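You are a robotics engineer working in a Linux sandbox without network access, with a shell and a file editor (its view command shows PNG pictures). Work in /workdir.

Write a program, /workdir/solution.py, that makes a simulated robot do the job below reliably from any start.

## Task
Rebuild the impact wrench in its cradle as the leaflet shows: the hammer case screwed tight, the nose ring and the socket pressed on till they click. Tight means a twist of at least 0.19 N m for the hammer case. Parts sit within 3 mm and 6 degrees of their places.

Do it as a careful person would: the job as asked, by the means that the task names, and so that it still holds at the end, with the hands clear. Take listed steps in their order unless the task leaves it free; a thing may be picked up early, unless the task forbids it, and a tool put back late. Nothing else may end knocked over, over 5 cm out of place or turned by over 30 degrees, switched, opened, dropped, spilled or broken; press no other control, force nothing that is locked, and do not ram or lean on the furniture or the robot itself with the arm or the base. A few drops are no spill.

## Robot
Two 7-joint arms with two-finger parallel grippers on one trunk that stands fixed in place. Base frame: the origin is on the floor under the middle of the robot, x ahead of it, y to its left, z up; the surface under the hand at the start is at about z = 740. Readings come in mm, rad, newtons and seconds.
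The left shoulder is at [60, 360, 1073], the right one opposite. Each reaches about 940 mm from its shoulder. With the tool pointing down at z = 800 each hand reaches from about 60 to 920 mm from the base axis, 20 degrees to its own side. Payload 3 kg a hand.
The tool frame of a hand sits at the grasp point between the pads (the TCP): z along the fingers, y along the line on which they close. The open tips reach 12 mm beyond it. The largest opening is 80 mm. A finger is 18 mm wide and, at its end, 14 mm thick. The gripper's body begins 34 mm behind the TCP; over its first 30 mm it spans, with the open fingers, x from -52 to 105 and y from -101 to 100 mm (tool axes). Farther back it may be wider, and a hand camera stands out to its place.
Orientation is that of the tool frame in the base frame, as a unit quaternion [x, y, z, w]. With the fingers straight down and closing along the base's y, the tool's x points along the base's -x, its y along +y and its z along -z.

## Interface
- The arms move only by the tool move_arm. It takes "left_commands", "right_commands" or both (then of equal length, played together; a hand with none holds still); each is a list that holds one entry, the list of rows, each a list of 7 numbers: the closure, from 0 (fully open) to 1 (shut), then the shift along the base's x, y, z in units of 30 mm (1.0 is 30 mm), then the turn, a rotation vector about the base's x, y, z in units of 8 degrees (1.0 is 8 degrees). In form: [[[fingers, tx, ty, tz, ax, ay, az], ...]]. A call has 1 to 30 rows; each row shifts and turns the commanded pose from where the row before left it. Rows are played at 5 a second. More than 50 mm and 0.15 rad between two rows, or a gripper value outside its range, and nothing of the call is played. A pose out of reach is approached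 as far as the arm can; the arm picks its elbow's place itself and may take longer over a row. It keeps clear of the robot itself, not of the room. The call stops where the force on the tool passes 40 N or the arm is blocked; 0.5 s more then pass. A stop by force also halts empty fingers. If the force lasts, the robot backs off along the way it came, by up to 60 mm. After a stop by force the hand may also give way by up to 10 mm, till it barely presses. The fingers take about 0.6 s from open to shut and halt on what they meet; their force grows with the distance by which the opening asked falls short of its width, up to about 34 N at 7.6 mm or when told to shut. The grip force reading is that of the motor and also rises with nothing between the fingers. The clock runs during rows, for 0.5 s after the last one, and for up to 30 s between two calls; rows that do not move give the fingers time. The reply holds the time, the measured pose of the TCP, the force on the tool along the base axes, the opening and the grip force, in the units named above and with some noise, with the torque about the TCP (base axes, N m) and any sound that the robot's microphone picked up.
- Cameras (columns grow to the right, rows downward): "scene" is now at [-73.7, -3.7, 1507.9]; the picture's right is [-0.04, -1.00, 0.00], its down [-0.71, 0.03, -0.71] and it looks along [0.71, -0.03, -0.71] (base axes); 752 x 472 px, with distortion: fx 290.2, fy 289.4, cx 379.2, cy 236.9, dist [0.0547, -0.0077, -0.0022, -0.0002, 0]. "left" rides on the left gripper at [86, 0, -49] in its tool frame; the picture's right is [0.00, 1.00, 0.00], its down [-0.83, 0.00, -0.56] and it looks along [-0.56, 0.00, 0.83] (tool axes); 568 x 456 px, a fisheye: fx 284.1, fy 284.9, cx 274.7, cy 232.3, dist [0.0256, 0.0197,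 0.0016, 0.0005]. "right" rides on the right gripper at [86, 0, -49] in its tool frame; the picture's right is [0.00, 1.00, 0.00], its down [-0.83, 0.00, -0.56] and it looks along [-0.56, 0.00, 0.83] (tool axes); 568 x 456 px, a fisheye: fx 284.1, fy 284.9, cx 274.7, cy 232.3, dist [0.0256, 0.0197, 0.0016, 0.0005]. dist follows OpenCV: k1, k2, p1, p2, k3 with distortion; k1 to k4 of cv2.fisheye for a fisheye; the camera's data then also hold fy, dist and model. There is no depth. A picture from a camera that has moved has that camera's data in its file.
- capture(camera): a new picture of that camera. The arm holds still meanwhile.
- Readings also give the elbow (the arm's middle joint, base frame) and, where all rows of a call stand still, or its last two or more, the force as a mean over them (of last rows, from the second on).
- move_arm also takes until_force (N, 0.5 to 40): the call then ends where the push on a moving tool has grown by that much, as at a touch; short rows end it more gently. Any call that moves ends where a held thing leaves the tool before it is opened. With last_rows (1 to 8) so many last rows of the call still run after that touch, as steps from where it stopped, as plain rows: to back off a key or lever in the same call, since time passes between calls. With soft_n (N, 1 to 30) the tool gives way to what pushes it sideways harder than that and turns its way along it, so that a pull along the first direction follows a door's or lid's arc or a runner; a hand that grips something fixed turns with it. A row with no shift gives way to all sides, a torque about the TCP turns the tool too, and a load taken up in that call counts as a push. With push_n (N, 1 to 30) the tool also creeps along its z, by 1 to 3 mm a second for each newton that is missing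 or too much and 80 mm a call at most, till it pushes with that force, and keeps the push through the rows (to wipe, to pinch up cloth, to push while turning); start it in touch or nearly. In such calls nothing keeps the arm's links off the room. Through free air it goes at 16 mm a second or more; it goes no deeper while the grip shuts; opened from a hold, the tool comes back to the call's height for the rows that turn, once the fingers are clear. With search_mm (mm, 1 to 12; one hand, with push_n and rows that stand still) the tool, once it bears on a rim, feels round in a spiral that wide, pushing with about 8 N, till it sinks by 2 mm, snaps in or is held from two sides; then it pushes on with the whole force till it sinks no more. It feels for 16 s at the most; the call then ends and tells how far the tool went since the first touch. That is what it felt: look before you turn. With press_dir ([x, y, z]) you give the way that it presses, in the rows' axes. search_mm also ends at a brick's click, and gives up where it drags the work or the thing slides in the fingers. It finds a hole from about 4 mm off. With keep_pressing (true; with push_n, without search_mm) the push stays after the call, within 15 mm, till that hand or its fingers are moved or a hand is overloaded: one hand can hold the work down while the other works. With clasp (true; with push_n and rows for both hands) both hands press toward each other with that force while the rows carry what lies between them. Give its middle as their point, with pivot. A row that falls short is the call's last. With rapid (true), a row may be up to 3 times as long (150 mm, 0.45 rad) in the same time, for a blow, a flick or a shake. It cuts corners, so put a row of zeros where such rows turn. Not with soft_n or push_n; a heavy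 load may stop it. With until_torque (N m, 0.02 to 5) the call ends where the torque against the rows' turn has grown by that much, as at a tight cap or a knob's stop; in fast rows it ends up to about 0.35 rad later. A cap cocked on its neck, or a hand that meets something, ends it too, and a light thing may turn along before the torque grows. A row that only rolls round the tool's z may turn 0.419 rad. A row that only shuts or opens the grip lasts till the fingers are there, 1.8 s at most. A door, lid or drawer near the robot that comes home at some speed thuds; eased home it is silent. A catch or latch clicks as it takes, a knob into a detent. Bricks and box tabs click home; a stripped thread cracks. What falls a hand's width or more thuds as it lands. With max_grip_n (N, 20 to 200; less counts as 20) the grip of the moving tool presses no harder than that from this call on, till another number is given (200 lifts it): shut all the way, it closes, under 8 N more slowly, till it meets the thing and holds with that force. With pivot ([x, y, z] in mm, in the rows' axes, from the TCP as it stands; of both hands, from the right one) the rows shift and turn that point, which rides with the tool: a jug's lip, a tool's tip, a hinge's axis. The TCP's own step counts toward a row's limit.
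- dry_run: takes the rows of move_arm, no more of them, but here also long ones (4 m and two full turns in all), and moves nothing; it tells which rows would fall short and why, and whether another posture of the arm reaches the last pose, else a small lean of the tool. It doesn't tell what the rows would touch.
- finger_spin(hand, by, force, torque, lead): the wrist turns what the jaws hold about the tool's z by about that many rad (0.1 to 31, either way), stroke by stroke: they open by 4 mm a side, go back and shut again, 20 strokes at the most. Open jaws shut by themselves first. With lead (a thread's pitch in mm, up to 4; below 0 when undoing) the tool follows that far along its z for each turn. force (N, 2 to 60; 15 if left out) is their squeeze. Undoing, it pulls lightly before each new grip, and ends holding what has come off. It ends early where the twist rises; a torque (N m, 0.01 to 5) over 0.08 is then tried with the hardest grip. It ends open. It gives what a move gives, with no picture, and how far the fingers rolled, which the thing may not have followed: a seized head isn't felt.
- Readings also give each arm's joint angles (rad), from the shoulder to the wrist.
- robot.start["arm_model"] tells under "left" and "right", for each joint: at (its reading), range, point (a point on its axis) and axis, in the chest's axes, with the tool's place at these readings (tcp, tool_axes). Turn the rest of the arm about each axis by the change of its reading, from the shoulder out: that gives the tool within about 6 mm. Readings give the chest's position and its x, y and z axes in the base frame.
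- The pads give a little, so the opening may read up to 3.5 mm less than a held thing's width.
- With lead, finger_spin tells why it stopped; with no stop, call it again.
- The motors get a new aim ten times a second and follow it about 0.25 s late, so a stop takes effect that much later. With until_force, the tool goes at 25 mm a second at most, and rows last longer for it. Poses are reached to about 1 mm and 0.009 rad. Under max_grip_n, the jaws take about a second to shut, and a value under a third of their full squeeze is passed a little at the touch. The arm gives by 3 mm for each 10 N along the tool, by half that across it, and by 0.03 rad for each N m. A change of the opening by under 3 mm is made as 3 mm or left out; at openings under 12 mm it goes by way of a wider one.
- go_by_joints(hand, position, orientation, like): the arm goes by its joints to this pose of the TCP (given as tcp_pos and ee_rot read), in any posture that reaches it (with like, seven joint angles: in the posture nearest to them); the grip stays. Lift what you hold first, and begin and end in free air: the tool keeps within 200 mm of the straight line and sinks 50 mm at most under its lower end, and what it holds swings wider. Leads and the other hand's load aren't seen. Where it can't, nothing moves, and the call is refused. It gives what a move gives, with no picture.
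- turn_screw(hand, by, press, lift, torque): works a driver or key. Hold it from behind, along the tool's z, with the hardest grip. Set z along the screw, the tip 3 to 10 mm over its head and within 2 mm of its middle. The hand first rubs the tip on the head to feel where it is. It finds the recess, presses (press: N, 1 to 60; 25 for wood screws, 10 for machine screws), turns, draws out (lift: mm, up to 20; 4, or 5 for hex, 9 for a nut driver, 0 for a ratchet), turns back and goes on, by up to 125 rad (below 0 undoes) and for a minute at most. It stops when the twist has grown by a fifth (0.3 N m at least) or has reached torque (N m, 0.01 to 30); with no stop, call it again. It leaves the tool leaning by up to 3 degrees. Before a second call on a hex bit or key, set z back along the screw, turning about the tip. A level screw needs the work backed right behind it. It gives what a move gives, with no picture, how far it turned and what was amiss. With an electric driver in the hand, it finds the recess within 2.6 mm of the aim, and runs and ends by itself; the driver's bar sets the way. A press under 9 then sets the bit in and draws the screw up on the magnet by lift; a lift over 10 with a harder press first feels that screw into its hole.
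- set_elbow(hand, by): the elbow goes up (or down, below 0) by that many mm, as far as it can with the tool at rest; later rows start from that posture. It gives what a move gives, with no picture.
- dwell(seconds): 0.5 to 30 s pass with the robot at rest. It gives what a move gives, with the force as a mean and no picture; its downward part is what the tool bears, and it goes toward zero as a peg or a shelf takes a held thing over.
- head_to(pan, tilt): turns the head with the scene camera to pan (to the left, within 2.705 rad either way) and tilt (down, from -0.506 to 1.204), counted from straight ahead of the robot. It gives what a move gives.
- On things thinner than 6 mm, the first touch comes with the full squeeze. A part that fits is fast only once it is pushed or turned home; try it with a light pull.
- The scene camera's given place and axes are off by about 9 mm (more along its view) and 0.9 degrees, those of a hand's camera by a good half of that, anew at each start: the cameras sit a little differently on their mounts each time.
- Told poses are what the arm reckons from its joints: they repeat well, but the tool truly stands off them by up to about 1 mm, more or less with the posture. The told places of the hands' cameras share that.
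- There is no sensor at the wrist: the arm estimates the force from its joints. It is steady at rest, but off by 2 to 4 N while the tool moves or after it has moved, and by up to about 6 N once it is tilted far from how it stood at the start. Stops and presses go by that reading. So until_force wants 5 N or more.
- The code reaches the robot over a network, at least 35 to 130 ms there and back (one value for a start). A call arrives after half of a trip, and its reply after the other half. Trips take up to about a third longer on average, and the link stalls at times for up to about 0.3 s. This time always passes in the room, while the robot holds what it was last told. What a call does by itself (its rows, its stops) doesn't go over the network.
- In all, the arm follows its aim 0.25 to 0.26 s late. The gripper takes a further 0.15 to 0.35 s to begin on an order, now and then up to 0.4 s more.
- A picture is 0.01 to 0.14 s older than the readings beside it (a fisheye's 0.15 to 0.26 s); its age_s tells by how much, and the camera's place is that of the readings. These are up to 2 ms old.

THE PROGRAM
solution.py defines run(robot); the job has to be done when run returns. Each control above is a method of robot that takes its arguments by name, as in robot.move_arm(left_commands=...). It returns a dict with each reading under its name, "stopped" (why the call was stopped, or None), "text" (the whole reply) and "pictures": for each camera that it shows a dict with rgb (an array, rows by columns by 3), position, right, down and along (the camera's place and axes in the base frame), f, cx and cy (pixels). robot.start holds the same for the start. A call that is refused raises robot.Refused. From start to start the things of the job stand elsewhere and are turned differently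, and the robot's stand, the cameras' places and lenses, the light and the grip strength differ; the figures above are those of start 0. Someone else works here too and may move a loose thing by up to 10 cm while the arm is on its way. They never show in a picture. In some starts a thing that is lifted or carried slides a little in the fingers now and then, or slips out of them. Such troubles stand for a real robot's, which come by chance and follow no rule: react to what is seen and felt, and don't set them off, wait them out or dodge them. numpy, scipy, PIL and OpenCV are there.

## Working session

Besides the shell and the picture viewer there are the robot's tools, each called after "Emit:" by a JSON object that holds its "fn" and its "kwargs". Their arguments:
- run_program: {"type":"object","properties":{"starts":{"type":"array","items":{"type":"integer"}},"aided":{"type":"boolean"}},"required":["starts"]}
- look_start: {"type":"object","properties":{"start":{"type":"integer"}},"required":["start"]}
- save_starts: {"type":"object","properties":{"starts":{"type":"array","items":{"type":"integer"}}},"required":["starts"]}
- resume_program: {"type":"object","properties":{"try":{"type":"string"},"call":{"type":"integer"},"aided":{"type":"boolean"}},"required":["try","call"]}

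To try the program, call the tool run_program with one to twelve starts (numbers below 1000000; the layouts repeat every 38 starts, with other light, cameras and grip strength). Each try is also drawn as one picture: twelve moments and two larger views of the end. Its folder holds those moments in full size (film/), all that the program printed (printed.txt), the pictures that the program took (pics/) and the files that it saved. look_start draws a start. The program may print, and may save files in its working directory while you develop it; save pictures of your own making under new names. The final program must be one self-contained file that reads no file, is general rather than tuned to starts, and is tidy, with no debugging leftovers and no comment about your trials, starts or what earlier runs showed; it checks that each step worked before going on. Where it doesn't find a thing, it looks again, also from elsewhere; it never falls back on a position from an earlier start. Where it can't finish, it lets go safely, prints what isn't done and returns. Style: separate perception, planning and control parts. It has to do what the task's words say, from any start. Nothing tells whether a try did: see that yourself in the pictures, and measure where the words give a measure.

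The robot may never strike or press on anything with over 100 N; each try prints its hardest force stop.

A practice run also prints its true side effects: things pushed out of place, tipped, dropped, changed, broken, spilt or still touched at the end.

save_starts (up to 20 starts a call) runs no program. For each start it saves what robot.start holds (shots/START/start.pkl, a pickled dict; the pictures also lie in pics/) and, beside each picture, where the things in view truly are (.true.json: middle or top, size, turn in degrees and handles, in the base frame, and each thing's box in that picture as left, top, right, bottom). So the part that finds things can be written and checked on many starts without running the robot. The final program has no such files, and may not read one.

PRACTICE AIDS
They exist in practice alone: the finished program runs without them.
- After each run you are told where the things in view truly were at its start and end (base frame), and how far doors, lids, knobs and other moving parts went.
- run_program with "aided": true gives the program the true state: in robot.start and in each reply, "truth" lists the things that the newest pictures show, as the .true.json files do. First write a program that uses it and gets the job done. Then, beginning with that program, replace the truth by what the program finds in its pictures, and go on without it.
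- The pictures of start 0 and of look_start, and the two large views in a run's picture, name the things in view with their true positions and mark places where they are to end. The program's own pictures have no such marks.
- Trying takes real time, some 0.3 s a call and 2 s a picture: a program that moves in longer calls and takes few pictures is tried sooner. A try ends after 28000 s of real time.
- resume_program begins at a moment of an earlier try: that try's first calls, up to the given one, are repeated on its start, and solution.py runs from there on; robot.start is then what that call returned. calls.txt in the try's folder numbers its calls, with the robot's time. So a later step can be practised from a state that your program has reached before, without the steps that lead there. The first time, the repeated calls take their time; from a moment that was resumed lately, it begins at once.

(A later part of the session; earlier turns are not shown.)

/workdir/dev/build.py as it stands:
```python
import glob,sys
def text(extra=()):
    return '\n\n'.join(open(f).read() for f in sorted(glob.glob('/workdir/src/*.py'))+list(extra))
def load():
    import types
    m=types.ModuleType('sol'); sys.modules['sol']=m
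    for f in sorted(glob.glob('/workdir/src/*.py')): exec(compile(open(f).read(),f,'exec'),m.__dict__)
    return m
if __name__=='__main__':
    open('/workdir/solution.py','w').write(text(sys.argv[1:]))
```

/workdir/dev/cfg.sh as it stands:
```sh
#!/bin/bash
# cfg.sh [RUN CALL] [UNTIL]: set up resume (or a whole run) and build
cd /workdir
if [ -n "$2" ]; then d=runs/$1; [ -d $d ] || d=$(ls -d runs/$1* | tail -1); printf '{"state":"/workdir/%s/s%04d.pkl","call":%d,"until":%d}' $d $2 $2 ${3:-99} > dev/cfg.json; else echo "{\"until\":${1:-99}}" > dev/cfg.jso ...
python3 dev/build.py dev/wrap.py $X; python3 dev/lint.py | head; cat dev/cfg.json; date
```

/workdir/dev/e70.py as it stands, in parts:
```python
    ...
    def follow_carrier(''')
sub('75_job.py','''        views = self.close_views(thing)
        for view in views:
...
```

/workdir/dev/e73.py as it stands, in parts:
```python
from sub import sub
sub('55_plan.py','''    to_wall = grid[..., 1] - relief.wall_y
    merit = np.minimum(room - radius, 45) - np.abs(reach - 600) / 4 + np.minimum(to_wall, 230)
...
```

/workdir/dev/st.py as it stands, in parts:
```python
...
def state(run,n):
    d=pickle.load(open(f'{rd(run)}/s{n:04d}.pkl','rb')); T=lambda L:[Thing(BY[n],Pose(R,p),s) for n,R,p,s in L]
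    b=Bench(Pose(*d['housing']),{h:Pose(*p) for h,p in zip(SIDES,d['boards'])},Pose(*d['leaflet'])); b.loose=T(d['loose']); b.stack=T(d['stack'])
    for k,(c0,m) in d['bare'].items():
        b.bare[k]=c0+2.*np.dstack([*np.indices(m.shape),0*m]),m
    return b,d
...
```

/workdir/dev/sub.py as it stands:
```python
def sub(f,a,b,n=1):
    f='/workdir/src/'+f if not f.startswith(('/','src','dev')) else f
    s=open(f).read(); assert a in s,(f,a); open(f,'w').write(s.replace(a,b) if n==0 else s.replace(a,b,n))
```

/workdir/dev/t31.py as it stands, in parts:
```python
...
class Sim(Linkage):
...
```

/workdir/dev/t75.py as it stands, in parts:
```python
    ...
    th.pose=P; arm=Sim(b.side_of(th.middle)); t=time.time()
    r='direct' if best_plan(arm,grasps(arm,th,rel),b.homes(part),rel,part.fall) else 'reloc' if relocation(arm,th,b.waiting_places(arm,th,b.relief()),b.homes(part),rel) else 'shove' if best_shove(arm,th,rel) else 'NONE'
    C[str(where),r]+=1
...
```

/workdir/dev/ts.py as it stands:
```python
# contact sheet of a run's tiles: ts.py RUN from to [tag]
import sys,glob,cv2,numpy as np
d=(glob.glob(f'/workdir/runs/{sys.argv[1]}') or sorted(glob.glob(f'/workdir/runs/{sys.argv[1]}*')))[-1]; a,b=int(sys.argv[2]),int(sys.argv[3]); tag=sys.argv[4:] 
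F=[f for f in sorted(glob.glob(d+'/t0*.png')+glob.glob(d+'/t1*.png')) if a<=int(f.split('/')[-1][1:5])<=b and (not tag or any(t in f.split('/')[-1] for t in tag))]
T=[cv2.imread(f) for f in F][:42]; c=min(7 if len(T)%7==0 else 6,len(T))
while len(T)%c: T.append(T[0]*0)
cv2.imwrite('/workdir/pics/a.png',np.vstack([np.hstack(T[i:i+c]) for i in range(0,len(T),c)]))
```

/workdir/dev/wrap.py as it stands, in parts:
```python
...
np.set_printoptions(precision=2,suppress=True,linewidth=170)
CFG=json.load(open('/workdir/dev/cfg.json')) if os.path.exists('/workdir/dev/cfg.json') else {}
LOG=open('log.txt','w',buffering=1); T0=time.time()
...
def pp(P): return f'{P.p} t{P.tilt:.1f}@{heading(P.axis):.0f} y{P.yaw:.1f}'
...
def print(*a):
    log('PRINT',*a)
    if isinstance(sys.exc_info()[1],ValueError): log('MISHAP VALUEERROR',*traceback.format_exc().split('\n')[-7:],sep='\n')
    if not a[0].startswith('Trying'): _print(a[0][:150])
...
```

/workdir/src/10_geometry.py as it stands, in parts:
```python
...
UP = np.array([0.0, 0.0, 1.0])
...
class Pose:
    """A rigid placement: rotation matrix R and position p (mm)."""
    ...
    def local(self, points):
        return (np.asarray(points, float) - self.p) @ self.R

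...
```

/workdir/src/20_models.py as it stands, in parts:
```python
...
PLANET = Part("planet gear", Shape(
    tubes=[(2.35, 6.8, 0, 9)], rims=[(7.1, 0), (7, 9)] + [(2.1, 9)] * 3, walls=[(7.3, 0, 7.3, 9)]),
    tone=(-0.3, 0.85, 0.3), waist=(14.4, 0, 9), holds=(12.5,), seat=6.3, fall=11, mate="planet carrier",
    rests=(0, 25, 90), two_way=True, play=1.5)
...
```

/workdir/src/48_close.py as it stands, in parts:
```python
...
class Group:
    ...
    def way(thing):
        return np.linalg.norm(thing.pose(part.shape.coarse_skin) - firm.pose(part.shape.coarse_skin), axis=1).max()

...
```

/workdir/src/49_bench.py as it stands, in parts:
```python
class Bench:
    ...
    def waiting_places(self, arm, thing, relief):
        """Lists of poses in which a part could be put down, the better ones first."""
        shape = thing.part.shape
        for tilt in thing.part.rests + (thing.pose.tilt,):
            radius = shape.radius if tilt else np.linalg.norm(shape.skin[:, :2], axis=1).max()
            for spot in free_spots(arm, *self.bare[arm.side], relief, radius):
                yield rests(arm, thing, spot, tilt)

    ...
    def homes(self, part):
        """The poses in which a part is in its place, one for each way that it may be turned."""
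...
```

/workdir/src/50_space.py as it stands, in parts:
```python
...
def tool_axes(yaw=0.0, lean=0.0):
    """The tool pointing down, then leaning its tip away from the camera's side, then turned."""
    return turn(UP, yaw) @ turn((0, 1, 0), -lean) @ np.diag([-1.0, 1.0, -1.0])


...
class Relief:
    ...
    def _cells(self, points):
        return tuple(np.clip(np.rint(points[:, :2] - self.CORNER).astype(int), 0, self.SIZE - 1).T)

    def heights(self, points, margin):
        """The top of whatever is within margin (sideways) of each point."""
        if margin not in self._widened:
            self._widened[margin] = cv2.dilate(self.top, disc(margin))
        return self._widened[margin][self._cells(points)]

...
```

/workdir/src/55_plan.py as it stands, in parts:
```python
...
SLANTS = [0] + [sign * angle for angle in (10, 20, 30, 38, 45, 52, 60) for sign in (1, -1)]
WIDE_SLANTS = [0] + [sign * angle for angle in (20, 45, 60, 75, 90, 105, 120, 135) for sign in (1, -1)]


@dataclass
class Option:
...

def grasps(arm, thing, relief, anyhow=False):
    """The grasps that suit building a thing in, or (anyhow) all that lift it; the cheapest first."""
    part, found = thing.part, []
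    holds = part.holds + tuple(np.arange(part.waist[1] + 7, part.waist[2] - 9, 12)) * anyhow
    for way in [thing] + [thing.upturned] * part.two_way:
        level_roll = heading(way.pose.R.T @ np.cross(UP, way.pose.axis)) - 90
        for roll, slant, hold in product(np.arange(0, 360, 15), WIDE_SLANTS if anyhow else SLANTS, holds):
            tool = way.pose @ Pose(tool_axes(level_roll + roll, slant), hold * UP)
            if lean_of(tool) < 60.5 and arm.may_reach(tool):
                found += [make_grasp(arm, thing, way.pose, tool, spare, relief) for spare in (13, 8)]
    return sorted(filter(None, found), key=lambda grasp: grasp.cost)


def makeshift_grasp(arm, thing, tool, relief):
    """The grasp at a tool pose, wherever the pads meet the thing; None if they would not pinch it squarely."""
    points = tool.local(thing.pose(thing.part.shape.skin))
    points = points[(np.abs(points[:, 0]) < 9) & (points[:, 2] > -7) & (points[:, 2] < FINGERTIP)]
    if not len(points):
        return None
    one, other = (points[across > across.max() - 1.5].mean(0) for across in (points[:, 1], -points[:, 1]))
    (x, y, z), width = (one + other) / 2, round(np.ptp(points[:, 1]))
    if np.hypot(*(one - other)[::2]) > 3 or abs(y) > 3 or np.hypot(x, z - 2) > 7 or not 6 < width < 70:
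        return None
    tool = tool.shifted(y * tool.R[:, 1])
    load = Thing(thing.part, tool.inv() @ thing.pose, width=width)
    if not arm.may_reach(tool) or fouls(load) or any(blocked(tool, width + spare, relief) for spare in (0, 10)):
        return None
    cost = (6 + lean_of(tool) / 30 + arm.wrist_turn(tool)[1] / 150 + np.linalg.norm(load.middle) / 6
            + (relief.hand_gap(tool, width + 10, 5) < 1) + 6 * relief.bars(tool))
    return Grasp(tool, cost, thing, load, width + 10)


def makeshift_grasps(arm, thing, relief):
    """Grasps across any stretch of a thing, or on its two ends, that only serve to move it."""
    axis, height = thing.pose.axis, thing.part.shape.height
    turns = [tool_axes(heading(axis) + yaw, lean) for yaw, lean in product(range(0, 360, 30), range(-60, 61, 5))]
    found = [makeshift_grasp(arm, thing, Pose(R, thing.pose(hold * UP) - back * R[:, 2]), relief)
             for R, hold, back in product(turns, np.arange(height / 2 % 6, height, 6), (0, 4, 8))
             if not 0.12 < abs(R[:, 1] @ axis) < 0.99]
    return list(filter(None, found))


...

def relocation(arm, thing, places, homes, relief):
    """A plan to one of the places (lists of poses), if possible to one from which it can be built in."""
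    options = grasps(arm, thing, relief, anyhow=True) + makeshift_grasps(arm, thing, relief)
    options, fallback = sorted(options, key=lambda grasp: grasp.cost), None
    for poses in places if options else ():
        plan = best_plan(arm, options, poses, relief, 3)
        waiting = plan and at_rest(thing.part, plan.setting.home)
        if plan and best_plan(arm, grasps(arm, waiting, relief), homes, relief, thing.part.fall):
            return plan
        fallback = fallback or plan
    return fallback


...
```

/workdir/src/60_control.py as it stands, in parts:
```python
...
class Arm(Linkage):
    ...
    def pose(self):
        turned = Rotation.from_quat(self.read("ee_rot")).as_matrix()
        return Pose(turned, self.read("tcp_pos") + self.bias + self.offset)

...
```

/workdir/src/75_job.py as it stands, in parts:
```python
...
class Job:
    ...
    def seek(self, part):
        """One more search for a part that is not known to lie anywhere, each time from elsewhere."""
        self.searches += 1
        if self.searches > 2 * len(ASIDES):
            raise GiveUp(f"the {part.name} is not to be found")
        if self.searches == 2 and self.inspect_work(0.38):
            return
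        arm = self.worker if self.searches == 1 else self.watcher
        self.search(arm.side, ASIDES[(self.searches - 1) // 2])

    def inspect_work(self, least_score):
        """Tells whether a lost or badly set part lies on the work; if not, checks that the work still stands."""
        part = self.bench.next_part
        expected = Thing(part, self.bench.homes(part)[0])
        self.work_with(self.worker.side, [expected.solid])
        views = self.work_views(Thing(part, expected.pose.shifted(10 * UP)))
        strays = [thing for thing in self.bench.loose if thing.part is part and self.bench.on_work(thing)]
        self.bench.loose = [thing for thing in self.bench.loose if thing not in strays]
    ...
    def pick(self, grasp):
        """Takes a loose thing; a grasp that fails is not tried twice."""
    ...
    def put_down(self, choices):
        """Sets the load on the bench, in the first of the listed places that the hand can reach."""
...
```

```bash
cd /workdir && cp -r src src_bak11 && grep -n "class Pose" -A48 src/10_geometry.py && cat > /tmp/e1.py <<'E'
import sys; sys.path.insert(0,'/workdir/dev')
from sub import sub
f='55_plan.py'
sub(f,'''def grasps(arm, thing, relief, anyhow=False):''','''def grasps(arm, thing, relief, anyhow=False, aside=0.0):''')
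sub(f,'''            tool = way.pose @ Pose(tool_axes(level_roll + roll, slant), hold * UP)
            if lean_of''','''            R = tool_axes(level_roll + roll, slant)
            tool = way.pose @ Pose(R, hold * UP + aside * R[:, 0])
            if lean_of''')
sub(f,"np.hypot(x, z - 2) > 7 or","np.hypot(x, z - 2) > 7.5 or")
sub(f,'''def makeshift_grasps(arm, thing, relief):''','''def makeshift_grasps(arm, thing, relief, aside):''')
sub(f,'''Pose(R, thing.pose(hold * UP) - back * R[:, 2]), relief)
             for R, hold, back in product(turns, np.arange(height / 2 % 6, height, 6), (0, 4, 8))''','''Pose(R, thing.pose(hold * UP) + R @ (aside, 0, -back)), relief)
             for R, hold, back in product(turns, np.arange(height / 2 % 6, height, 6), (0, 3, 6, 8))''')
sub(f,'''    options = grasps(arm, thing, relief, anyhow=True) + makeshift_grasps(arm, thing, relief)
    options, fallback = sorted(options, key=lambda grasp: grasp.cost), None
''','''    options = [grasp for aside in asides
               for grasp in grasps(arm, thing, relief, True, aside) + makeshift_grasps(arm, thing, relief, aside)]
    options, fallback = sorted(options, key=lambda grasp: grasp.cost), None
''')
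sub(f,'''def relocation(arm, thing, places, homes, relief):
    """A plan to one of the places (lists of poses), if possible to one from which it can be built in."""''','''def relocation(arm, thing, places, homes, relief, asides):
    """A plan to one of the places (lists of poses), if possible to one from which it can be built in."""''')
sub(f,'''WIDE_SLANTS = [0] + [sign * angle for angle in (20, 45, 60, 75, 90, 105, 120, 135) for sign in (1, -1)]
''','''WIDE_SLANTS = [0] + [sign * angle for angle in (20, 45, 60, 75, 90, 105, 120, 135) for sign in (1, -1)]
# How far aside of their middle the pads take a part: squarely, or by their edges where there is no room for that.
SQUARELY, BY_THE_EDGES = (0.0,), (4.5, -4.5)
''')
f='75_job.py'
sub(f,'''        arm = self.worker
        places = self.bench.waiting_places(arm, thing, self.relief(arm))
        plan = relocation(arm, thing, places, self.bench.homes(thing.part), self.relief(arm, but=thing))
        if plan:
            self.pick(plan.grasp)
            self.put_down([[plan.setting.home]])
        return bool(plan)
''','''        arm = self.worker
        places, relief = self.bench.waiting_places(arm, thing, self.relief(arm)), self.relief(arm, but=thing)
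        for asides in (SQUARELY, BY_THE_EDGES):
            plan = relocation(arm, thing, places, self.bench.homes(thing.part), relief, asides)
            if plan:
                self.pick(plan.grasp)
                self.put_down([[plan.setting.home]])
                return True
        return False
''')
E
python3 /tmp/e1.py && sed -i "s/'reloc' if relocation(arm,th,b.waiting_places(arm,th,b.relief()),b.homes(part),rel) else/'reloc' if relocation(arm,th,b.waiting_places(arm,th,b.relief()),b.homes(part),rel,SQUARELY) else 'edges' if relocation(arm,th,b.waiting_places(arm,th,b.relief()),b.homes(part),rel,BY_THE_EDGES) else/" dev/t75.py && head -20 dev/t31.py && dev/cfg.sh | grep -v attr
```

```text
43:class Pose:
44-    """A rigid placement: rotation matrix R and position p (mm)."""
45-
46-    def __init__(self, R=None, p=(0, 0, 0)):
47-        self.R = np.eye(3) if R is None else np.asarray(R, float)
48-        self.p = np.array(p, float)
49-
50-    def __matmul__(self, other):
51-        return Pose(self.R @ other.R, self.R @ other.p + self.p)
52-
53-    def __call__(self, points):
54-        return np.asarray(points, float) @ self.R.T + self.p
55-
56-    def inv(self):
57-        return Pose(self.R.T, -self.R.T @ self.p)
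58-
59-    def local(self, points):
60-        return (np.asarray(points, float) - self.p) @ self.R
61-
62-    def shifted(self, by):
63-        return Pose(self.R, self.p + by)
64-
65-    def turned(self, R, about):
66-        return Pose(R @ self.R, R @ (self.p - about) + about)
67-
68-    @property
69-    def axis(self):
70-        return self.R[:, 2]
71-
72-    @property
73-    def tilt(self):
74-        return angle_between(self.axis, UP)
75-
76-    @property
77-    def yaw(self):
78-        """The turn about the own axis, as it would be with the axis set upright."""
79-        return heading((swing(self.axis, UP) @ self.R)[:, 0])
80-
81-
82-class Shape:
83-    """A body made of tubes and boxes, with the edges that show in a picture.
84-
85-    tubes: (inner radius, outer radius, bottom, top[, x, y]); boxes: (middle, half sizes);
86-    rims: circles (radius, height[, x, y]); walls: (radius, from, radius, to[, x, y]), the
87-    outline of a round side; lines: further straight edges; period: the turn about z (degrees)
88-    after which it looks the same, 0 if it is round; clarity: how well its edges show, less than 1
89-    if it mirrors its surroundings.
90-    """
91-
from st import *
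S0=pickle.load(open('/workdir/shots/0/start.pkl','rb'))
class Sim(Linkage):
    def __init__(s,side):
        super().__init__(side,S0['arm_model'][side],S0['chest position']); s.q=np.array(S0[side+'_joint angles']); s.aim=s.rest_tool; s.sw=0; s.n=0; s.t=0
    posture=property(lambda s:s.q)
    def run(s,r,tag):
        if not r.stops: s.q=s.follow(s.q,r.path)[-1]
        else:
            if os.environ.get('V'): print('   swing',tag,s.q,'>',r.stops[-1][1],[round(p.p[2]) for p in r.path])
            s.q=s.follow(r.stops[-1][1],r.path[1:]*2)[-1]; s.sw+=1
        s.aim=r.path[-1]
    def go(s,final,rel,short=0.,load=None,tag=''):
        t=time.time(); s.clearance=18 if load else 12
        s.riders=np.vstack([PALM.coarse_skin,fingers(80 if not load else round(load.part.waist[0])).skin]+([load.pose(load.part.shape.coarse_skin)] if load else []))
        r=plan_route(s,final.shifted(short),final,rel); s.n+=1; s.t+=time.time()-t
        if r is None:
            hub=open_air(s,b.housing); h=plan_route(s,hub,hub,rel); print('   detour',tag,'' if h else 'FORCED'); s.run(h or straight_route(s,hub,rel),'hub'); r=plan_route(s,final.shifted(short),final,rel)
        if r is None: print('   NO ROUTE',tag,s.q,pp(s.aim),pp(final),s.best_posture(final,rel)); s.q=s.best_posture(final,rel)[0]; s.aim=final.shifted(short); return
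        s.run(r,tag)
{"until":99}
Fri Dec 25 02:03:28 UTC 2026
```

```bash
cd /workdir/dev && (timeout 560 python3 t75.py 1 70 > /tmp/o1.txt 2>&1 &  timeout 560 python3 t75.py 2 70 > /tmp/o2.txt 2>&1; wait); cat /tmp/o1.txt /tmp/o2.txt
```

```text
NONE plate 049_start109 385 thrust washer [ -8. -95. -74.] t0@0 gap 0.3 3s
shove on 049_start107 193 planet gear [ 33.  58. -55.] t90@58 gap 0.3 2s
NONE on 049_start105 49 rotor [ 90.  42. -50.] t90@0 gap 0.3 5s
shove on 049_start100 119 planet gear [ 51.  66. -55.] t90@-125 gap 3.0 2s
NONE on 049_start104 49 rotor [ 67.  38. -50.] t90@180 gap 0.3 6s
shove plate 049_start103 181 cam shaft [-25.  95. -63.] t110@-155 gap 3.0 6s
shove board 049_start100 119 planet gear [ -8. 152. -68.] t90@90 gap 3.0 2s
NONE on 049_start102 354 thrust washer [ 54. -57. -61.] t0@0 gap 3.0 3s
NONE on 049_start108 218 spring [ 50. -39. -52.] t0@0 gap 0.3 6s
NONE board 049_start109 385 thrust washer [  27. -145.  -74.] t0@0 gap 0.3 3s
NONE on 049_start105 289 ring gear [ 96.  53. -55.] t0@0 gap 0.3 6s
NONE on 049_start104 84 planet carrier [104.  43. -53.] t0@0 gap 3.0 4s
NONE on 049_start106 275 thrust washer [ 37. -48. -61.] t0@0 gap 0.3 3s
NONE plate 049_start101 205 spring seat [ 48. -96. -71.] t0@0 gap 0.3 3s
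NONE on 049_start107 157 planet carrier [ 87.  40. -53.] t0@0 gap 3.0 4s
[(('board', 'NONE'), 1), (('board', 'direct'), 6), (('board', 'edges'), 2), (('board', 'reloc'), 4), (('board', 'shove'), 1), (('on', 'NONE'), 8), (('on', 'direct'), 7), (('on', 'edges'), 2), (('on', 'reloc'), 4), (('on', 'shove'), 2), (('plate', 'NONE'), 2), (('plate', 'direct'), 21), (('plate', 'edges'), 3), (('plate', 'reloc'), 6), (('plate', 'shove'), 1)] 168.08467650413513
NONE on 049_start104 138 planet gear [ 13.  46. -58.] t0@0 gap 0.3 3s
NONE board 049_start107 380 anvil [  62. -126.  -65.] t96@78 gap 0.3 4s
NONE plate 049_start105 173 planet gear [ 12.  88. -68.] t90@161 gap 0.3 2s
shove on 049_start100 190 spring seat [ 82. -66. -58.] t0@0 gap 3.0 3s
NONE on 049_start100 190 spring seat [ 38. -43. -58.] t0@0 gap 0.3 3s
shove plate 049_start109 261 cam shaft [ 62. 101. -64.] t110@0 gap 3.0 5s
shove on 049_start109 332 spring [ 95. -62. -48.] t90@0 gap 3.0 3s
NONE board 049_start109 313 spring seat [  46. -144.  -71.] t0@0 gap 0.3 3s
NONE on 049_start107 217 planet gear [ 29.  41. -58.] t0@0 gap 3.0 3s
NONE on 049_start105 289 ring gear [ 99.  59. -55.] t0@0 gap 0.3 6s
NONE plate 049_start106 151 planet gear [  2.  87. -70.] t0@0 gap 0.3 3s
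shove plate 049_start104 212 spring [ 67. -95. -61.] t90@-113 gap 0.3 3s
shove plate 049_start109 152 planet gear [-11.  91. -68.] t90@124 gap 3.0 2s
NONE on 049_start103 73 bearing plate [ 89.  49. -56.] t0@0 gap 0.3 6s
NONE on 049_start107 193 planet gear [ 90.  39. -58.] t0@0 gap 0.3 2s
NONE on 049_start108 110 planet gear [ 93.  39. -55.] t90@-29 gap 0.3 2s
shove on 049_start108 199 spring seat [-12. -56. -58.] t0@0 gap 0.3 3s
NONE on 049_start107 291 spring [ 91. -58. -48.] t90@0 gap 3.0 3s
shove board 049_start108 146 planet gear [-42. 152. -68.] t90@-91 gap 3.0 2s
NONE on 049_start104 248 anvil [110. -49. -41.] t0@0 gap 0.3 9s
[(('board', 'NONE'), 2), (('board', 'direct'), 6), (('board', 'reloc'), 2), (('board', 'shove'), 1), (('on', 'NONE'), 9), (('on', 'direct'), 11), (('on', 'reloc'), 1), (('on', 'shove'), 3), (('plate', 'NONE'), 2), (('plate', 'direct'), 20), (('plate', 'edges'), 2), (('plate', 'reloc'), 8), (('plate', 'shove'), 3)] 146.48493814468384
```

```bash
cd /workdir && dev/cfg.sh 050_start118 187 | grep -v attr; ls runs | grep 050
```

```text
{"state":"/workdir/runs/050_start118/s0187.pkl","call":187,"until":99}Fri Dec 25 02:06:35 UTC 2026
050_start110
050_start111
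050_start112
050_start113
050_start114
050_start115
050_start116
050_start117
050_start118
050_start119
```

Emit:
{"fn": "resume_program", "kwargs": {"try": "050_start118", "call": 187}}

```text
start 118: the program ran to its end; ended at 1023 s after 214 calls; force stops 0; side effects: none; picture: runs/052_start118/film.png
truly, at the start (base frame, mm): copper wound stator middle [589.0, 349.0, 765.0], turned -90.0 degrees; magnet rotor middle [841.0, 195.0, 772.0], turned -3.0 degrees; bearing plate middle [713.0, 223.0, 755.0], turned -77.0 degrees; planet carrier middle [711.0, 147.0, 754.0], turned 39.0 degrees; brass planet gear middle [775.0, 335.0, 758.0], turned -90.0 degrees; brass planet gear middle [785.0, 295.0, 758.0], turned -90.0 degrees; brass planet gear middle [775.0, 257.0, 758.0], turned -90.0 degrees; ring gear middle [600.0, 198.0, 756.0], turned -59.0 degrees; cam shaft middle [676.0, 287.0, 774.0], turned -171.0 degrees; brass spring seat middle [655.0, -179.0, 761.0], turned -89.0 degrees; blue spring middle [573.0, -159.0, 754.0], turned -86.0 degrees; impact hammer middle [632.0, -309.0, 764.0], turned -75.0 degrees; winged anvil middle [722.0, -178.0, 770.0], turned -89.0 degrees; white thrust washer middle [723.0, -240.0, 758.0], turned -89.0 degrees; hammer case middle [825.0, -172.0, 778.0], turned -56.0 degrees; rubber nose ring middle [802.0, -286.0, 754.0], turned -89.0 degrees
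truly, at the end (base frame, mm): magnet rotor middle [665.0, 1.0, 798.0], turned 9.0 degrees; bearing plate middle [665.0, 1.0, 811.0], turned -62.0 degrees; planet carrier middle [666.0, 2.0, 826.0], turned -90.0 degrees; brass planet gear middle [660.0, 12.0, 826.0], turned -91.0 degrees; brass planet gear middle [709.0, 88.0, 744.0], turned -49.0 degrees; brass planet gear middle [678.0, 2.0, 826.0], turned -36.0 degrees; ring gear middle [599.0, 198.0, 756.0], turned -59.0 degrees; cam shaft middle [675.0, 287.0, 774.0], turned -172.0 degrees; brass spring seat middle [655.0, -179.0, 761.0], turned -89.0 degrees; blue spring middle [573.0, -159.0, 754.0], turned -86.0 degrees; impact hammer middle [632.0, -309.0, 764.0], turned -75.0 degrees; winged anvil middle [722.0, -178.0, 770.0], turned -89.0 degrees; white thrust washer middle [723.0, -240.0, 758.0], turned -89.0 degrees; hammer case middle [825.0, -172.0, 778.0], turned -56.0 degrees; rubber nose ring middle [802.0, -286.0, 754.0], turned -89.0 degrees; black nut socket middle [737.0, -357.0, 760.0], turned -100.0 degrees
Stopping: the planet gear could not be built in. Not built in: planet gear, ring gear, cam shaft, spring seat, spring, hammer, anvil, thrust washer, h
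```

```bash
cd /workdir && cat runs/052_start118/printed.txt | cut -c1-220 | tail -70; cat dev/wrap.py
```

```text
Stopping: the planet gear could not be built in. Not built in: planet gear, ring gear, cam shaft, spring seat, spring, hammer, anvil, thrust washer, h


# ---------------------------------------------------------------- development wrapper
import os,sys,json,pickle,time,traceback,resource
np.set_printoptions(precision=2,suppress=True,linewidth=170)
CFG=json.load(open('/workdir/dev/cfg.json')) if os.path.exists('/workdir/dev/cfg.json') else {}
LOG=open('log.txt','w',buffering=1); T0=time.time()
import builtins
def log(*a,**k): builtins.print(*a,file=LOG,**k)
BY={p.name:p for p in STEPS}
def pp(P): return f'{P.p} t{P.tilt:.1f}@{heading(P.axis):.0f} y{P.yaw:.1f}'
class Proxy:
    def __init__(s,r): s._r=r; s.n=CFG.get('call',0); s.start=r.start; s.Refused=r.Refused; s.truth={}
    def __getattr__(s,name):
        f=getattr(s._r,name)
        def g(**k):
            rep=f(**k); s.n+=1
            for t in rep.get('truth') or []: s.truth[t['name'],len([1 for x in rep['truth'][:rep['truth'].index(t)] if x['name']==t['name']])]=t
            if name!='capture':
                h=k.get('hand') or ('left' if 'left_commands' in k else 'right'); rows=len(k.get(h+'_commands',[[]])[0])
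                o={a:b for a,b in k.items() if not a.endswith('commands') and a not in('hand','like','position','orientation')}
                extra={a:b for a,b in rep.items() if not a.startswith(('left','right','chest','head')) and a not in('clock','text','pictures','truth') and not a.startswith(('stopped','hardest','stops so'))}
                if name=='dry_run': log(f'   #{s.n} dry',rep['text'][:300])
                else: log(f"   #{s.n} {name[:6]} {h[0]}{rows} {o or ''} {np.array(rep[h+'_tcp_pos'])} F{np.array(rep[h+'_contact_force'])} w{rep[h+'_gripper_width']} E{rep[h+'_elbow'][1]:.0f},{rep[h+'_elbow'][2]:.0f} q{rep[h+'_joint angles'][4]:.1f},{rep[h+'_joint angles'][5]:.1f}",(rep['stopped'] or '').replace('the force on the tool changed by as much as was asked; the commanded pose now lies on the row\'s line, as far along as the tool got','touch'),extra or '')
                if name not in('move_arm','dry_run','go_by_joints') or k.get('until_force',0)>20: log('      ',rep['text'].split('head pan')[-1][:400].replace('\n',' | '))
            return rep
        return g
def tile(v,c,s,pts=None,n=280,gamma=.65):
    c=np.array(c,float); z=unit(c-v.eye); x=unit(np.cross(z,UP)); y=np.cross(z,x)
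    a=np.linspace(-s,s,n); uv=v.project(c+a[None,:,None]*x+a[:,None,None]*y)
    im=(255*(sample(v.rgb,uv,cv2.INTER_CUBIC)[...,::-1]/255.)**gamma).astype(np.uint8).copy()
    for P,col in zip(pts or [],((0,255,0),(0,255,255))):
        d=P-v.eye; d=d*(np.linalg.norm(c-v.eye)/(d@z))[:,None]; q=(np.c_[d@x,d@y]/s+1)/2*(n-1)
        for p in q: cv2.circle(im,(int(p[0]*8),int(p[1]*8)),6,col,-1,cv2.LINE_AA,3)
    return im
TILES=[]; JOB=None
def pack(v): return dict(rgb=cv2.imencode('.png',v.rgb)[1],focal=v.focal,centre=v.centre,dist=v.dist,tool=(v.tool.R,v.tool.p),camera=(v.camera.R,v.camera.p),opening=v.opening,table_tone=v.table_tone)
def names(solids):
    key={id(p.shape):p.name for p in STEPS}; key.update({id(HOUSING):'HOUSING',id(HANDLE):'HANDLE',id(BASE_PLATE):'BASE_PLATE',id(PALM):'PALM',id(BOARDS['left']):'left',id(BOARDS['right']):'right',id(LEAFLET):'LEAFLET'})
    return [(key.get(id(s)) or float(2*s.boxes[3,0,1]-14),p.R,p.p) for s,p in solids]
def record(tag,views,t,screens,**more):
    n=JOB.robot.n; log(f'  {tag} {t.part.name[:7]} {pp(t.pose)} s{t.score:.2f}')
    pickle.dump(dict(views=[pack(v) for v in views],part=t.part.name,pose=(t.pose.R,t.pose.p),screens=names(screens),score=t.score,**more),open(f'v{n:04d}_{tag}.pkl','wb'))
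    for v in views:
        im=tile(v,t.middle,t.part.shape.radius*1.15+8,[visible_edges(v,t.part.shape,t.pose,3.,screens)[0]],n=220)
        cv2.putText(im,f'{n} {tag} {t.score:.2f}',(2,12),0,.45,(255,255,255),1); cv2.imwrite(f't{n:04d}_{tag}_{views.index(v)}.png',im)
def hook(name,after):
    f=globals()[name]
    def g(*a,**k):
        t=time.time(); r=f(*a,**k); g.time+=time.time()-t; after(r,*a,**k); return r
    g.time=0; globals()[name]=g
def caller(): return sys._getframe(3).f_code.co_name
hook('recognise',lambda r,v,t,a,b,sc:record('rec',v,r,sc,prior=(t.pose.R,t.pose.p)))
hook('refit',lambda r,v,t,sc,*a,**k:caller() in('recognise','fit_seated','review','<genexpr>','square_turn') or record(caller()[:7],v,r,sc,prior=(t.pose.R,t.pose.p)))
hook('fit_seated',lambda r,v,part,home,sc:(record('seated',v,r,sc,prior=(home.R,home.p)),log('     off',r.pose.p-home.p)))
def _held(r,v,part,held,sc):
    record('held',v,r,sc,held=(held.R,held.p)); e=v[0].tool@held
    log('     slid',(r.middle-e(part.shape.middle))@v[0].tool.R,np.degrees(Rotation.from_matrix(r.pose.R@e.R.T).as_rotvec())@v[0].tool.R)
hook('fit_held',_held)
_reg=register
def register(v,*a):
    e=v.eye; s=_reg(v,*a); log(f'     reg {v.eye-e} s{s:.2f}'); return s
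hook("slide_of",lambda r,*a:r.any() and log("  MISHAP? work slid",r))
hook('best_shove',lambda r,*a:log('  shove',r and (r.tool.p,r.opening,r.shift)))
hook('best_plan',lambda r,arm,*a:log('  plan',r and f'cost {r.cost:.1f} grasp {r.grasp.tool.p} lean {lean_of(r.grasp.tool):.0f} yaw {arm.wrist_turn(r.grasp.tool)[0]:.0f} home {pp(r.setting.home)} fall {r.setting.fall:.1f}'))
hook('find_parts',lambda r,*a,**k:[log('  found',t.part.name,t.middle.round(),f't{t.pose.tilt:.0f} s{t.score:.2f}') for t in r])
hook('square_turn',lambda r,v,p:(record('square',v[:1],p,[]),log('  square',np.array(r))))
hook('fit_square',lambda r,v,a,sc:record('drive',v,r,sc,prior=(a.pose.R,a.pose.p)))
hook('groove_strength',lambda r,*a:log(f'  groove {r:.3f}'))
hook('plan_route',lambda r,a,g,f,rel:r is None and log('  NO ROUTE',a.posture,pp(a.aim),pp(f),a.best_posture(f,rel)) or r and r.stops and log('  swing',a.posture,'>',r.stops[-1][1]))
hook('find_board',lambda r,*a:log('  board',pp(r.pose),f's{r.score:.2f}'))
hook('reading_errors',lambda r,*a:log('  readings',*r))
hook('find_housing',lambda r,*a:log('  housing',pp(r.pose),r.score))
_M=Mishap.__init__
def _init(s,*a): Exception.__init__(s,*a); log('  MISHAP',*a)
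Mishap.__init__=_init
def save(job):
    b=job.bench; P=lambda p:(p.R,p.p); T=lambda L:[(t.part.name,t.pose.R,t.pose.p,t.score) for t in L]
    pickle.dump(dict(housing=P(b.housing),boards=[P(p) for _,p in b.grounds[:2]],leaflet=P(b.fixtures[2][1]),loose=T(b.loose),stack=T(b.stack),
        bare={k:(c[0,0],m) for k,(c,m) in b.bare.items()},
        arms={k:dict(mount=P(a.mount),aim=P(a.aim),offset=a.offset,bias=a.bias,told_shift=a.told_shift,asked_opening=a.asked_opening,table_tone=a.table_tone) for k,a in job.arms.items()},
        worker=job.worker.side,searches=job.searches,attempts=job.attempts,doubt=job.work_in_doubt,barred=[P(p) for p in b.barred],
        readings={k:v for k,v in job.arms['left'].readings.items() if k.startswith(('left','right'))}),open(f's{job.robot.n:04d}.pkl','wb'))
def restore(job,f):
    d=pickle.load(open(f,'rb')); T=lambda L:[Thing(BY[n],Pose(R,p),s) for n,R,p,s in L]
    b=job.bench=Bench(Pose(*d['housing']),{h:Pose(*p) for h,p in zip(SIDES,d['boards'])},Pose(*d['leaflet'])); b.loose=T(d['loose']); b.stack=T(d['stack'])
    for k,(c0,m) in d['bare'].items():
        b.bare[k]=c0+2.*np.dstack([*np.indices(m.shape),0*m]),m
    job.arms['left'].readings.update(d['readings'])
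    for k,a in job.arms.items():
        a.__dict__.update(d['arms'][k]); a.mount=Pose(*a.mount); a.aim=Pose(*a.aim)
        if 'closure' in d['arms'][k]: a.asked_opening=80*(1-a.closure)
    job.worker=job.arms[d.get('worker','left')]; job.searches=d.get('searches',0); job.attempts=d.get('attempts',0); job.work_in_doubt=d.get('doubt',False); b.barred+=[Pose(*p) for p in d.get('barred',[])]
    return b
class Halt(BaseException): pass
_adv=Job.advance
def advance(job):
    if not job.worker.load: save(job)
    log(f'STEP {len(job.bench.stack)} {job.bench.next_part.name} call {job.robot.n} t={time.time()-T0:.0f}s cpu={time.process_time():.0f}'+' DOUBT'*bool(job.work_in_doubt))
    if len(job.bench.stack)>=CFG.get('until',99): raise Halt
    return _adv(job)
Job.advance=advance
_mb=map_bench
def map_bench(arms,views,red):
    b=_mb(arms,views,red); pickle.dump({k:[pack(v) for v in V] for k,V in views.items()},open('views.pkl','wb')); return b
_rv=Bench.review
def review(b,side,views):
    pickle.dump({side:[pack(v) for v in views]},open(f'views{JOB.robot.n:04d}.pkl','wb')); log('  SEARCH',side,[p.name for p in b.missing]); return _rv(b,side,views)
Bench.review=review
_Job=Job.__init__
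def _j(job,robot):
    global JOB; JOB=job; _Job(job,robot)
Job.__init__=_j
if 'state' in CFG: survey=lambda *a:restore(JOB,CFG['state'])
_run=run; _print=builtins.print
def print(*a):
    log('PRINT',*a)
    if isinstance(sys.exc_info()[1],ValueError): log('MISHAP VALUEERROR',*traceback.format_exc().split('\n')[-7:],sep='\n')
    if not a[0].startswith('Trying'): _print(a[0][:150])
def run(robot):
    p=Proxy(robot)
    try: _run(p)
    except Halt: pass
    except Exception: log(*traceback.format_exc().split('\n')[-7:],sep='\n'); print(traceback.format_exc()[-120:])
    log(f'END call {p.n} t={time.time()-T0:.0f}s cpu={time.process_time():.0f} rss={resource.getrusage(0).ru_maxrss>>10}')
    if JOB.bench: log('stack',*[f'\n {t.part.name} {t.middle} t{t.pose.tilt:.1f}' for t in JOB.bench.stack])
```

```bash
cd /workdir && grep -v "^   #\|reg \|^       " runs/052_start118/log.txt | cut -c1-200 | head -90
```

```text
STEP 6 planet gear call 187 t=145s cpu=1
  rec planet  [708.85  87.88 740.68] t0.0@148 y-0.0 s0.75
  plan None
  shove None
  MISHAP the planet gear cannot be taken as it lies
PRINT Trying again: the planet gear cannot be taken as it lies.
STEP 6 planet gear call 191 t=156s cpu=6
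  rec planet  [709.12  87.67 740.64] t0.0@39 y0.0 s0.75
  plan None
  shove None
  MISHAP the planet gear cannot be taken as it lies
PRINT Trying again: the planet gear cannot be taken as it lies.
STEP 6 planet gear call 195 t=166s cpu=11
  rec planet  [709.11  87.67 740.41] t0.0@120 y-0.0 s0.75
  plan None
  shove None
  MISHAP the planet gear cannot be taken as it lies
PRINT Trying again: the planet gear cannot be taken as it lies.
STEP 6 planet gear call 199 t=176s cpu=15
  rec planet  [708.92  87.8  740.8 ] t0.0@-163 y-0.0 s0.75
  plan None
  shove None
  MISHAP the planet gear cannot be taken as it lies
PRINT Trying again: the planet gear cannot be taken as it lies.
STEP 6 planet gear call 203 t=186s cpu=20
  rec planet  [709.03  87.49 740.5 ] t0.0@5 y-0.0 s0.77
  plan None
  shove None
  MISHAP the planet gear cannot be taken as it lies
PRINT Trying again: the planet gear cannot be taken as it lies.
STEP 6 planet gear call 207 t=197s cpu=25
  rec planet  [709.08  87.41 740.5 ] t0.0@123 y-45.0 s0.76
  plan None
  shove None
  MISHAP the planet gear cannot be taken as it lies
PRINT Trying again: the planet gear cannot be taken as it lies.
STEP 6 planet gear call 211 t=207s cpu=30
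  SEARCH left []
  board [698.85 264.88 739.8 ] t0.0@5 y-0.0 s0.70
STEP 6 planet gear call 235 t=237s cpu=37
  rec planet  [709.14  87.71 740.6 ] t0.0@81 y-90.0 s0.75
  plan None
  shove None
  MISHAP the planet gear cannot be taken as it lies
PRINT Trying again: the planet gear cannot be taken as it lies.
STEP 6 planet gear call 239 t=248s cpu=42
  swing [ 0.64  0.81 -0.3   1.54  0.29  0.83 -1.34] > [ 0.44  0.65 -0.06  1.55  0.04  0.95  0.9 ]
  rec planet  [709.01  87.4  740.48] t0.0@-113 y-45.2 s0.75
  plan None
  shove None
  MISHAP the planet gear cannot be taken as it lies
PRINT Trying again: the planet gear cannot be taken as it lies.
STEP 6 planet gear call 246 t=259s cpu=46
  rec planet  [709.18  87.88 740.8 ] t0.0@-0 y-89.9 s0.75
  plan None
  shove None
  MISHAP the planet gear cannot be taken as it lies
PRINT Trying again: the planet gear cannot be taken as it lies.
STEP 6 planet gear call 250 t=268s cpu=51
  rec planet  [709.02  87.71 740.37] t0.0@126 y-131.0 s0.73
  plan None
  shove None
  MISHAP the planet gear cannot be taken as it lies
PRINT Trying again: the planet gear cannot be taken as it lies.
STEP 6 planet gear call 254 t=279s cpu=55
  rec planet  [709.04  87.71 740.64] t0.0@107 y98.1 s0.71
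  plan None
  shove None
  MISHAP the planet gear cannot be taken as it lies
PRINT Trying again: the planet gear cannot be taken as it lies.
STEP 6 planet gear call 258 t=288s cpu=60
  SEARCH left []
  board [698.87 264.89 739.77] t0.0@2 y0.0 s0.70
STEP 6 planet gear call 282 t=318s cpu=67
  swing [ 0.76  0.5  -0.42  1.83  0.27  0.87 -0.83] > [ 0.41  0.71 -0.02  1.56  0.01  0.87  1.44]
  rec planet  [708.94  87.68 740.52] t0.0@97 y90.1 s0.73
  plan None
  shove None
  MISHAP the planet gear cannot be taken as it lies
PRINT Trying again: the planet gear cannot be taken as it lies.
STEP 6 planet gear call 289 t=329s cpu=72
  rec planet  [709.    87.7  740.57] t0.0@41 y180.0 s0.73
  plan None
  shove None
  MISHAP the planet gear cannot be taken as it lies
PRINT Trying again: the planet gear cannot be taken as it lies.
STEP 6 planet gear call 293 t=338s cpu=76
  swing [ 0.35  0.68 -0.01  2.03 -0.34 -0.1   0.17] > [ 0.24  0.68  0.19  1.55 -0.15  0.92 -3.18]
  rec planet  [709.03  87.78 740.39] t0.0@91 y180.0 s0.74
  plan None
```

```bash
cd /workdir && grep -n "PLANET\b" src/20_models.py; grep -n "^PLANET" -A6 src/20_models.py; grep -n "BASE_PLATE" -B1 -A5 src/20_models.py; cat src/50_space.py | sed -n 1,110p; cd dev; python3 ts.py 052_start118 187 196
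```

```text
124:PLANET = Part("planet gear", Shape(
178:STEPS = [STATOR, ROTOR, PLATE, CARRIER, PLANET, PLANET, PLANET, RING_GEAR, CAM_SHAFT,
124:PLANET = Part("planet gear", Shape(
125-    tubes=[(2.35, 6.8, 0, 9)], rims=[(7.1, 0), (7, 9)] + [(2.1, 9)] * 3, walls=[(7.3, 0, 7.3, 9)]),
126-    tone=(-0.3, 0.85, 0.3), waist=(14.4, 0, 9), holds=(12.5,), seat=6.3, fall=11, mate="planet carrier",
127-    rests=(0, 25, 90), two_way=True, play=1.5)
128-RING_GEAR = Part("ring gear", Shape(
129-    tubes=[(19.9, 24.3, 0, 14)], rims=[(24.25, 0.2), (24.3, 13.8), (19.9, 13.9), (20, 0.3)],
130-    walls=[(24.25, 0, 24.25, 14)]),
48-                      ((150, 0, -45), (22, 55, 22))], box_edges=False)
49:BASE_PLATE = Shape(boxes=[((75, 0, -68.1), (125, 80, 6.1))],
50-                   lines=[((-40, y, -62.3), (190, y, -62.3)) for y in (-79.7, 79.7)], box_edges=False)
51-RIM_HEIGHT = 74.2
52-RED_FROM_BORE = 58.0
53-
54-# The leaflet's stand has its origin on its foot line and x pointing up its face.
# ======================================================================
# Planning: free room and the arms' postures
# ======================================================================

HOVER = 50.0


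def tool_axes(yaw=0.0, lean=0.0):
    """The tool pointing down, then leaning its tip away from the camera's side, then turned."""
    return turn(UP, yaw) @ turn((0, 1, 0), -lean) @ np.diag([-1.0, 1.0, -1.0])


def camera_at(point, yaw=0.0, lean=0.0):
    """The tool's pose that puts its camera at a point."""
    R = tool_axes(yaw, lean)
    return Pose(R, point - R @ NOMINAL_MOUNT.p)


def lean_of(tool):
    return angle_between(tool.axis, -UP)


class Relief:
    """What is in an arm's way: the heights of all things on a grid of 1 mm, the wall, and poses that have failed."""

    CORNER, SIZE = np.array([200, -900]), np.array([1000, 1800])

    def __init__(self, solids, wall_y, base=None, barred=()):
        self.wall_y, self.barred = wall_y, barred
        self.top = np.full(self.SIZE, TABLE, np.float32) if base is None else base.top.copy()
        for shape, pose in solids:
            points = pose(shape.fine_skin)
            np.maximum.at(self.top, self._cells(points), points[:, 2].astype(np.float32))
        self._widened = {}

    def _cells(self, points):
        return tuple(np.clip(np.rint(points[:, :2] - self.CORNER).astype(int), 0, self.SIZE - 1).T)

    def heights(self, points, margin):
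        """The top of whatever is within margin (sideways) of each point."""
        if margin not in self._widened:
            self._widened[margin] = cv2.dilate(self.top, disc(margin))
        return self._widened[margin][self._cells(points)]

    def gap(self, points, margin):
        """How far the points may sink before one is within margin of something."""
        return float(np.min(points[:, 2] - self.heights(points, margin)))

    def hand_gap(self, tool, opening, margin=2):
        """How far the hand may sink; the body keeps more distance than the fingers."""
        return min(self.gap(tool(fingers(opening).skin), margin), self.gap(tool(PALM.coarse_skin), margin + 5) - 3)

    def bars(self, tool):
        """Whether a pose is like one that has failed, at or a little before that one."""
        return any(np.trace(tool.R.T @ other.R) > 2.88 and np.linalg.norm((tool.p - other.p)[:2])
                   < 15 + 50 * np.linalg.norm(tool.axis[:2]) for other in self.barred)

    def raised(self, tool, clearance=14):
        """The pose, lifted until the open hand is well clear."""
        return tool.shifted(max(0.0, clearance - self.hand_gap(tool, 80, 14)) * UP)


class Linkage:
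    """An arm's joints, after the robot's own model of them. A posture is a row of seven angles."""

    # The underside of a ball that is as thick as the links.
    BELLY = 55 * np.array([-UP] + [share * level(a) - drop * UP for share, drop in ((0.8, 0.6), (1, 0))
                                   for a in range(0, 360, 45)])

    def __init__(self, side, model, chest):
        self.side, self.outward = side, np.array([0.0, SIDES[side], 0.0])
        self.rest, self.limits, self.axes = (np.array(model[key]) for key in ("at", "range", "axis"))
        self.points = np.add(model["point"], chest)
        self.rest_tool = Pose(np.array(model["tool_axes"]).T, np.add(model["tcp"], chest))
        self.shoulder = self.points[0]

    def wrist_turn(self, tool):
        """The tool's yaw, counted on from the middle of the wrist's range, and how far it is from there."""
        middle = heading(tool.p - 150 * tool.axis - self.shoulder) - 45 * SIDES[self.side]
        yaw = heading(-(swing(tool.axis, -UP) @ tool.R)[:, 0])
        return middle + wrap(yaw - middle), abs(wrap(yaw - middle))

    def may_reach(self, tool):
        """A quick guess whether the arm is long enough and the wrist turns far enough."""
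        wrist = tool.p - 207 * tool.axis - self.shoulder
        along = wrist @ tool.axis
        stretch = np.hypot(along, np.linalg.norm(wrist - along * tool.axis) - 88)
        return 260 < stretch < 717 and self.wrist_turn(tool)[1] < 160

    def frames(self, postures):
        """For each posture: the tool's axes and place, and a point and the direction of each joint's axis."""
        R, shift, points, axes = np.tile(np.eye(3), (len(postures), 1, 1)), 0, [], []
        for point, axis, angles in zip(self.points, self.axes, (postures - self.rest).T):
            points.append(R @ point + shift)
            axes.append(R @ axis)
            R = R @ Rotation.from_rotvec(np.outer(angles, axis)).as_matrix()
            shift = points[-1] - R @ point
        return R @ self.rest_tool.R, R @ self.rest_tool.p + shift, np.array(points), np.array(axes)

    def solve(self, postures, tool, rounds=4, roll=1.0):
        """The postures, brought to a pose by the least turning, as the arm does it; and which of them got there."""
        ease = np.r_[np.ones(6), roll]
        for _ in range(rounds):
            R, p, points, axes = self.frames(postures)
            miss = np.c_[(tool.p - p) / 300, Rotation.from_matrix(tool.R @ R.transpose(0, 2, 1)).as_rotvec()]
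            rates = np.dstack([np.cross(axes, p - points) / 300, axes]).transpose(1, 0, 2) * ease[:, None]
            damped = rates.transpose(0, 2, 1) @ rates + 1e-3 * np.eye(6)
            step = (rates @ np.linalg.solve(damped, miss[..., None]))[..., 0]
            postures = postures + ease * step / np.maximum(1, np.linalg.norm(step, axis=1) / 0.5)[:, None]
        return postures, np.linalg.norm(miss, axis=1) < 0.01
```

View /workdir/dev/pics/a.png

```text
The path /workdir/dev/pics/a.png does not exist. Please provide a valid path.
```

```bash
cd /workdir/dev; cat ts.py; ls -t /workdir/pics /workdir/dev/pics 2>/dev/null | head -3; cat st.py | head -40
```

```text
# contact sheet of a run's tiles: ts.py RUN from to [tag]
import sys,glob,cv2,numpy as np
d=(glob.glob(f'/workdir/runs/{sys.argv[1]}') or sorted(glob.glob(f'/workdir/runs/{sys.argv[1]}*')))[-1]; a,b=int(sys.argv[2]),int(sys.argv[3]); tag=sys.argv[4:] 
F=[f for f in sorted(glob.glob(d+'/t0*.png')+glob.glob(d+'/t1*.png')) if a<=int(f.split('/')[-1][1:5])<=b and (not tag or any(t in f.split('/')[-1] for t in tag))]
T=[cv2.imread(f) for f in F][:42]; c=min(7 if len(T)%7==0 else 6,len(T))
while len(T)%c: T.append(T[0]*0)
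cv2.imwrite('/workdir/pics/a.png',np.vstack([np.hstack(T[i:i+c]) for i in range(0,len(T),c)]))
/workdir/pics:
a.png
b.png
from env import *
BY={p.name:p for p in STEPS}
def pp(P): return f'{P.p} t{P.tilt:.1f}@{heading(P.axis):.0f} y{P.yaw:.1f}'
def rd(run): return f'/workdir/runs/{run}' if os.path.isdir(f'/workdir/runs/{run}') else sorted(glob.glob(f'/workdir/runs/{run}*'))[-1]
def state(run,n):
    d=pickle.load(open(f'{rd(run)}/s{n:04d}.pkl','rb')); T=lambda L:[Thing(BY[n],Pose(R,p),s) for n,R,p,s in L]
    b=Bench(Pose(*d['housing']),{h:Pose(*p) for h,p in zip(SIDES,d['boards'])},Pose(*d['leaflet'])); b.loose=T(d['loose']); b.stack=T(d['stack'])
    for k,(c0,m) in d['bare'].items():
        b.bare[k]=c0+2.*np.dstack([*np.indices(m.shape),0*m]),m
    return b,d
def unpack(d):
    v=View.__new__(View); v.__dict__.update(d); v.rgb=cv2.imdecode(d['rgb'],1); v.tool=Pose(*d['tool']); v.camera=Pose(*d['camera']); v.eye=v.camera.p; return v
def rec(f):
    d=pickle.load(open(f,'rb')); K=dict(HOUSING=HOUSING,CRADLE=HANDLE,HANDLE=HANDLE,BASE_PLATE=BASE_PLATE,PALM=PALM,LEAFLET=LEAFLET,**BOARDS,**{p.name:p.shape for p in STEPS})
    d['views']=[unpack(v) for v in d['views']]; d['screens']=[(K[n] if isinstance(n,str) else fingers(n),Pose(R,p)) for n,R,p in d['screens']]
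    d['thing']=Thing(BY[d['part']],Pose(*d['pose']),d['score']); return d
def recs(run,pat='*'): return sorted(glob.glob(f'{rd(run)}/v{pat}.pkl'))
```

View /workdir/pics/a.png

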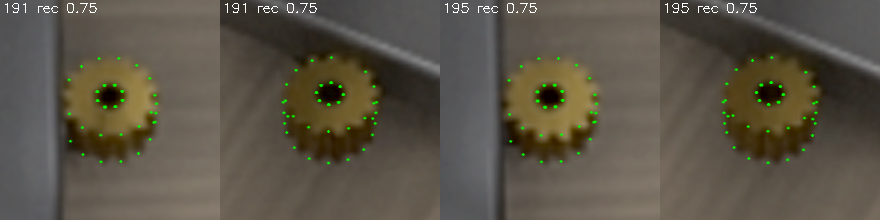

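```bash
cd /workdir/dev; cat > t76.py <<'E'
from t31 import *
b,d=state('052_start118',191)
th=next(t for t in b.loose if t.part is PLANET); print(pp(th.pose),pp(b.housing),b.housing.local(th.middle))
rel=b.relief(but=th); arm=Sim('left')
for a in (4.5,5.5,6.5,7.5):
    g=[x for s in (a,-a) for x in grasps(arm,th,rel,True,s)]; m=[x for s in (a,-a) for x in makeshift_grasps(arm,th,rel,s)]
    print(a,len(g),len(m), relocation(arm,th,b.waiting_places(arm,th,b.relief()),b.homes(PLANET),rel,(a,-a)) is not None)
for y in range(76,90): print(y, rel.heights(np.array([b.housing((44,y,0))]),0) if 0 else rel.top[rel._cells(np.array([b.housing((44,y,0))]))], rel.heights(np.array([b.housing((44,y,0))]),2))
E
python3 t76.py; grep -n "def fingers" -A12 ../src/20_models.py
```

```text
[708.85  87.88 740.68] t0.0@148 y-0.0 [664.56   0.62 814.72] t0.0@0 y-0.0 [ 44.22  87.29 -69.55]
4.5 0 0 False
5.5 0 0 False
6.5 2 2 True
7.5 2 0 True
76 [752.72] [752.72]
77 [740.] [752.72]
78 [752.72] [752.72]
79 [740.] [752.72]
80 [752.72] [752.72]
81 [740.] [752.72]
82 [740.] [752.72]
83 [740.] [740.]
84 [740.] [740.]
85 [740.] [740.]
86 [740.] [740.]
87 [740.] [740.]
88 [740.] [740.]
89 [740.] [740.]
19:def fingers(opening):
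20-    """The two fingers in the tool's frame."""
21-    boxes = []
22-    for side in (-1, 1):
23-        boxes += [((0, side * (opening / 2 + 7), FINGERTIP - 9.5), (9, 7, 9.5)),
24-                  ((0, side * (opening / 2 + 14), -11), (10, 7, 4)),
25-                  ((0, side * (opening / 2 + 17), -25), (10.5, 10, 10))]
26-    return Shape(boxes=boxes, box_edges=False)
27-
28-
29-def board(pegs):
30-    """A parts board with its pegs (radius, top, x, y)."""
31-    corners = [(x, y, BOARD_THICKNESS) for x, y in ((125, 105), (-125, 105), (-125, -105), (125, -105))]
```

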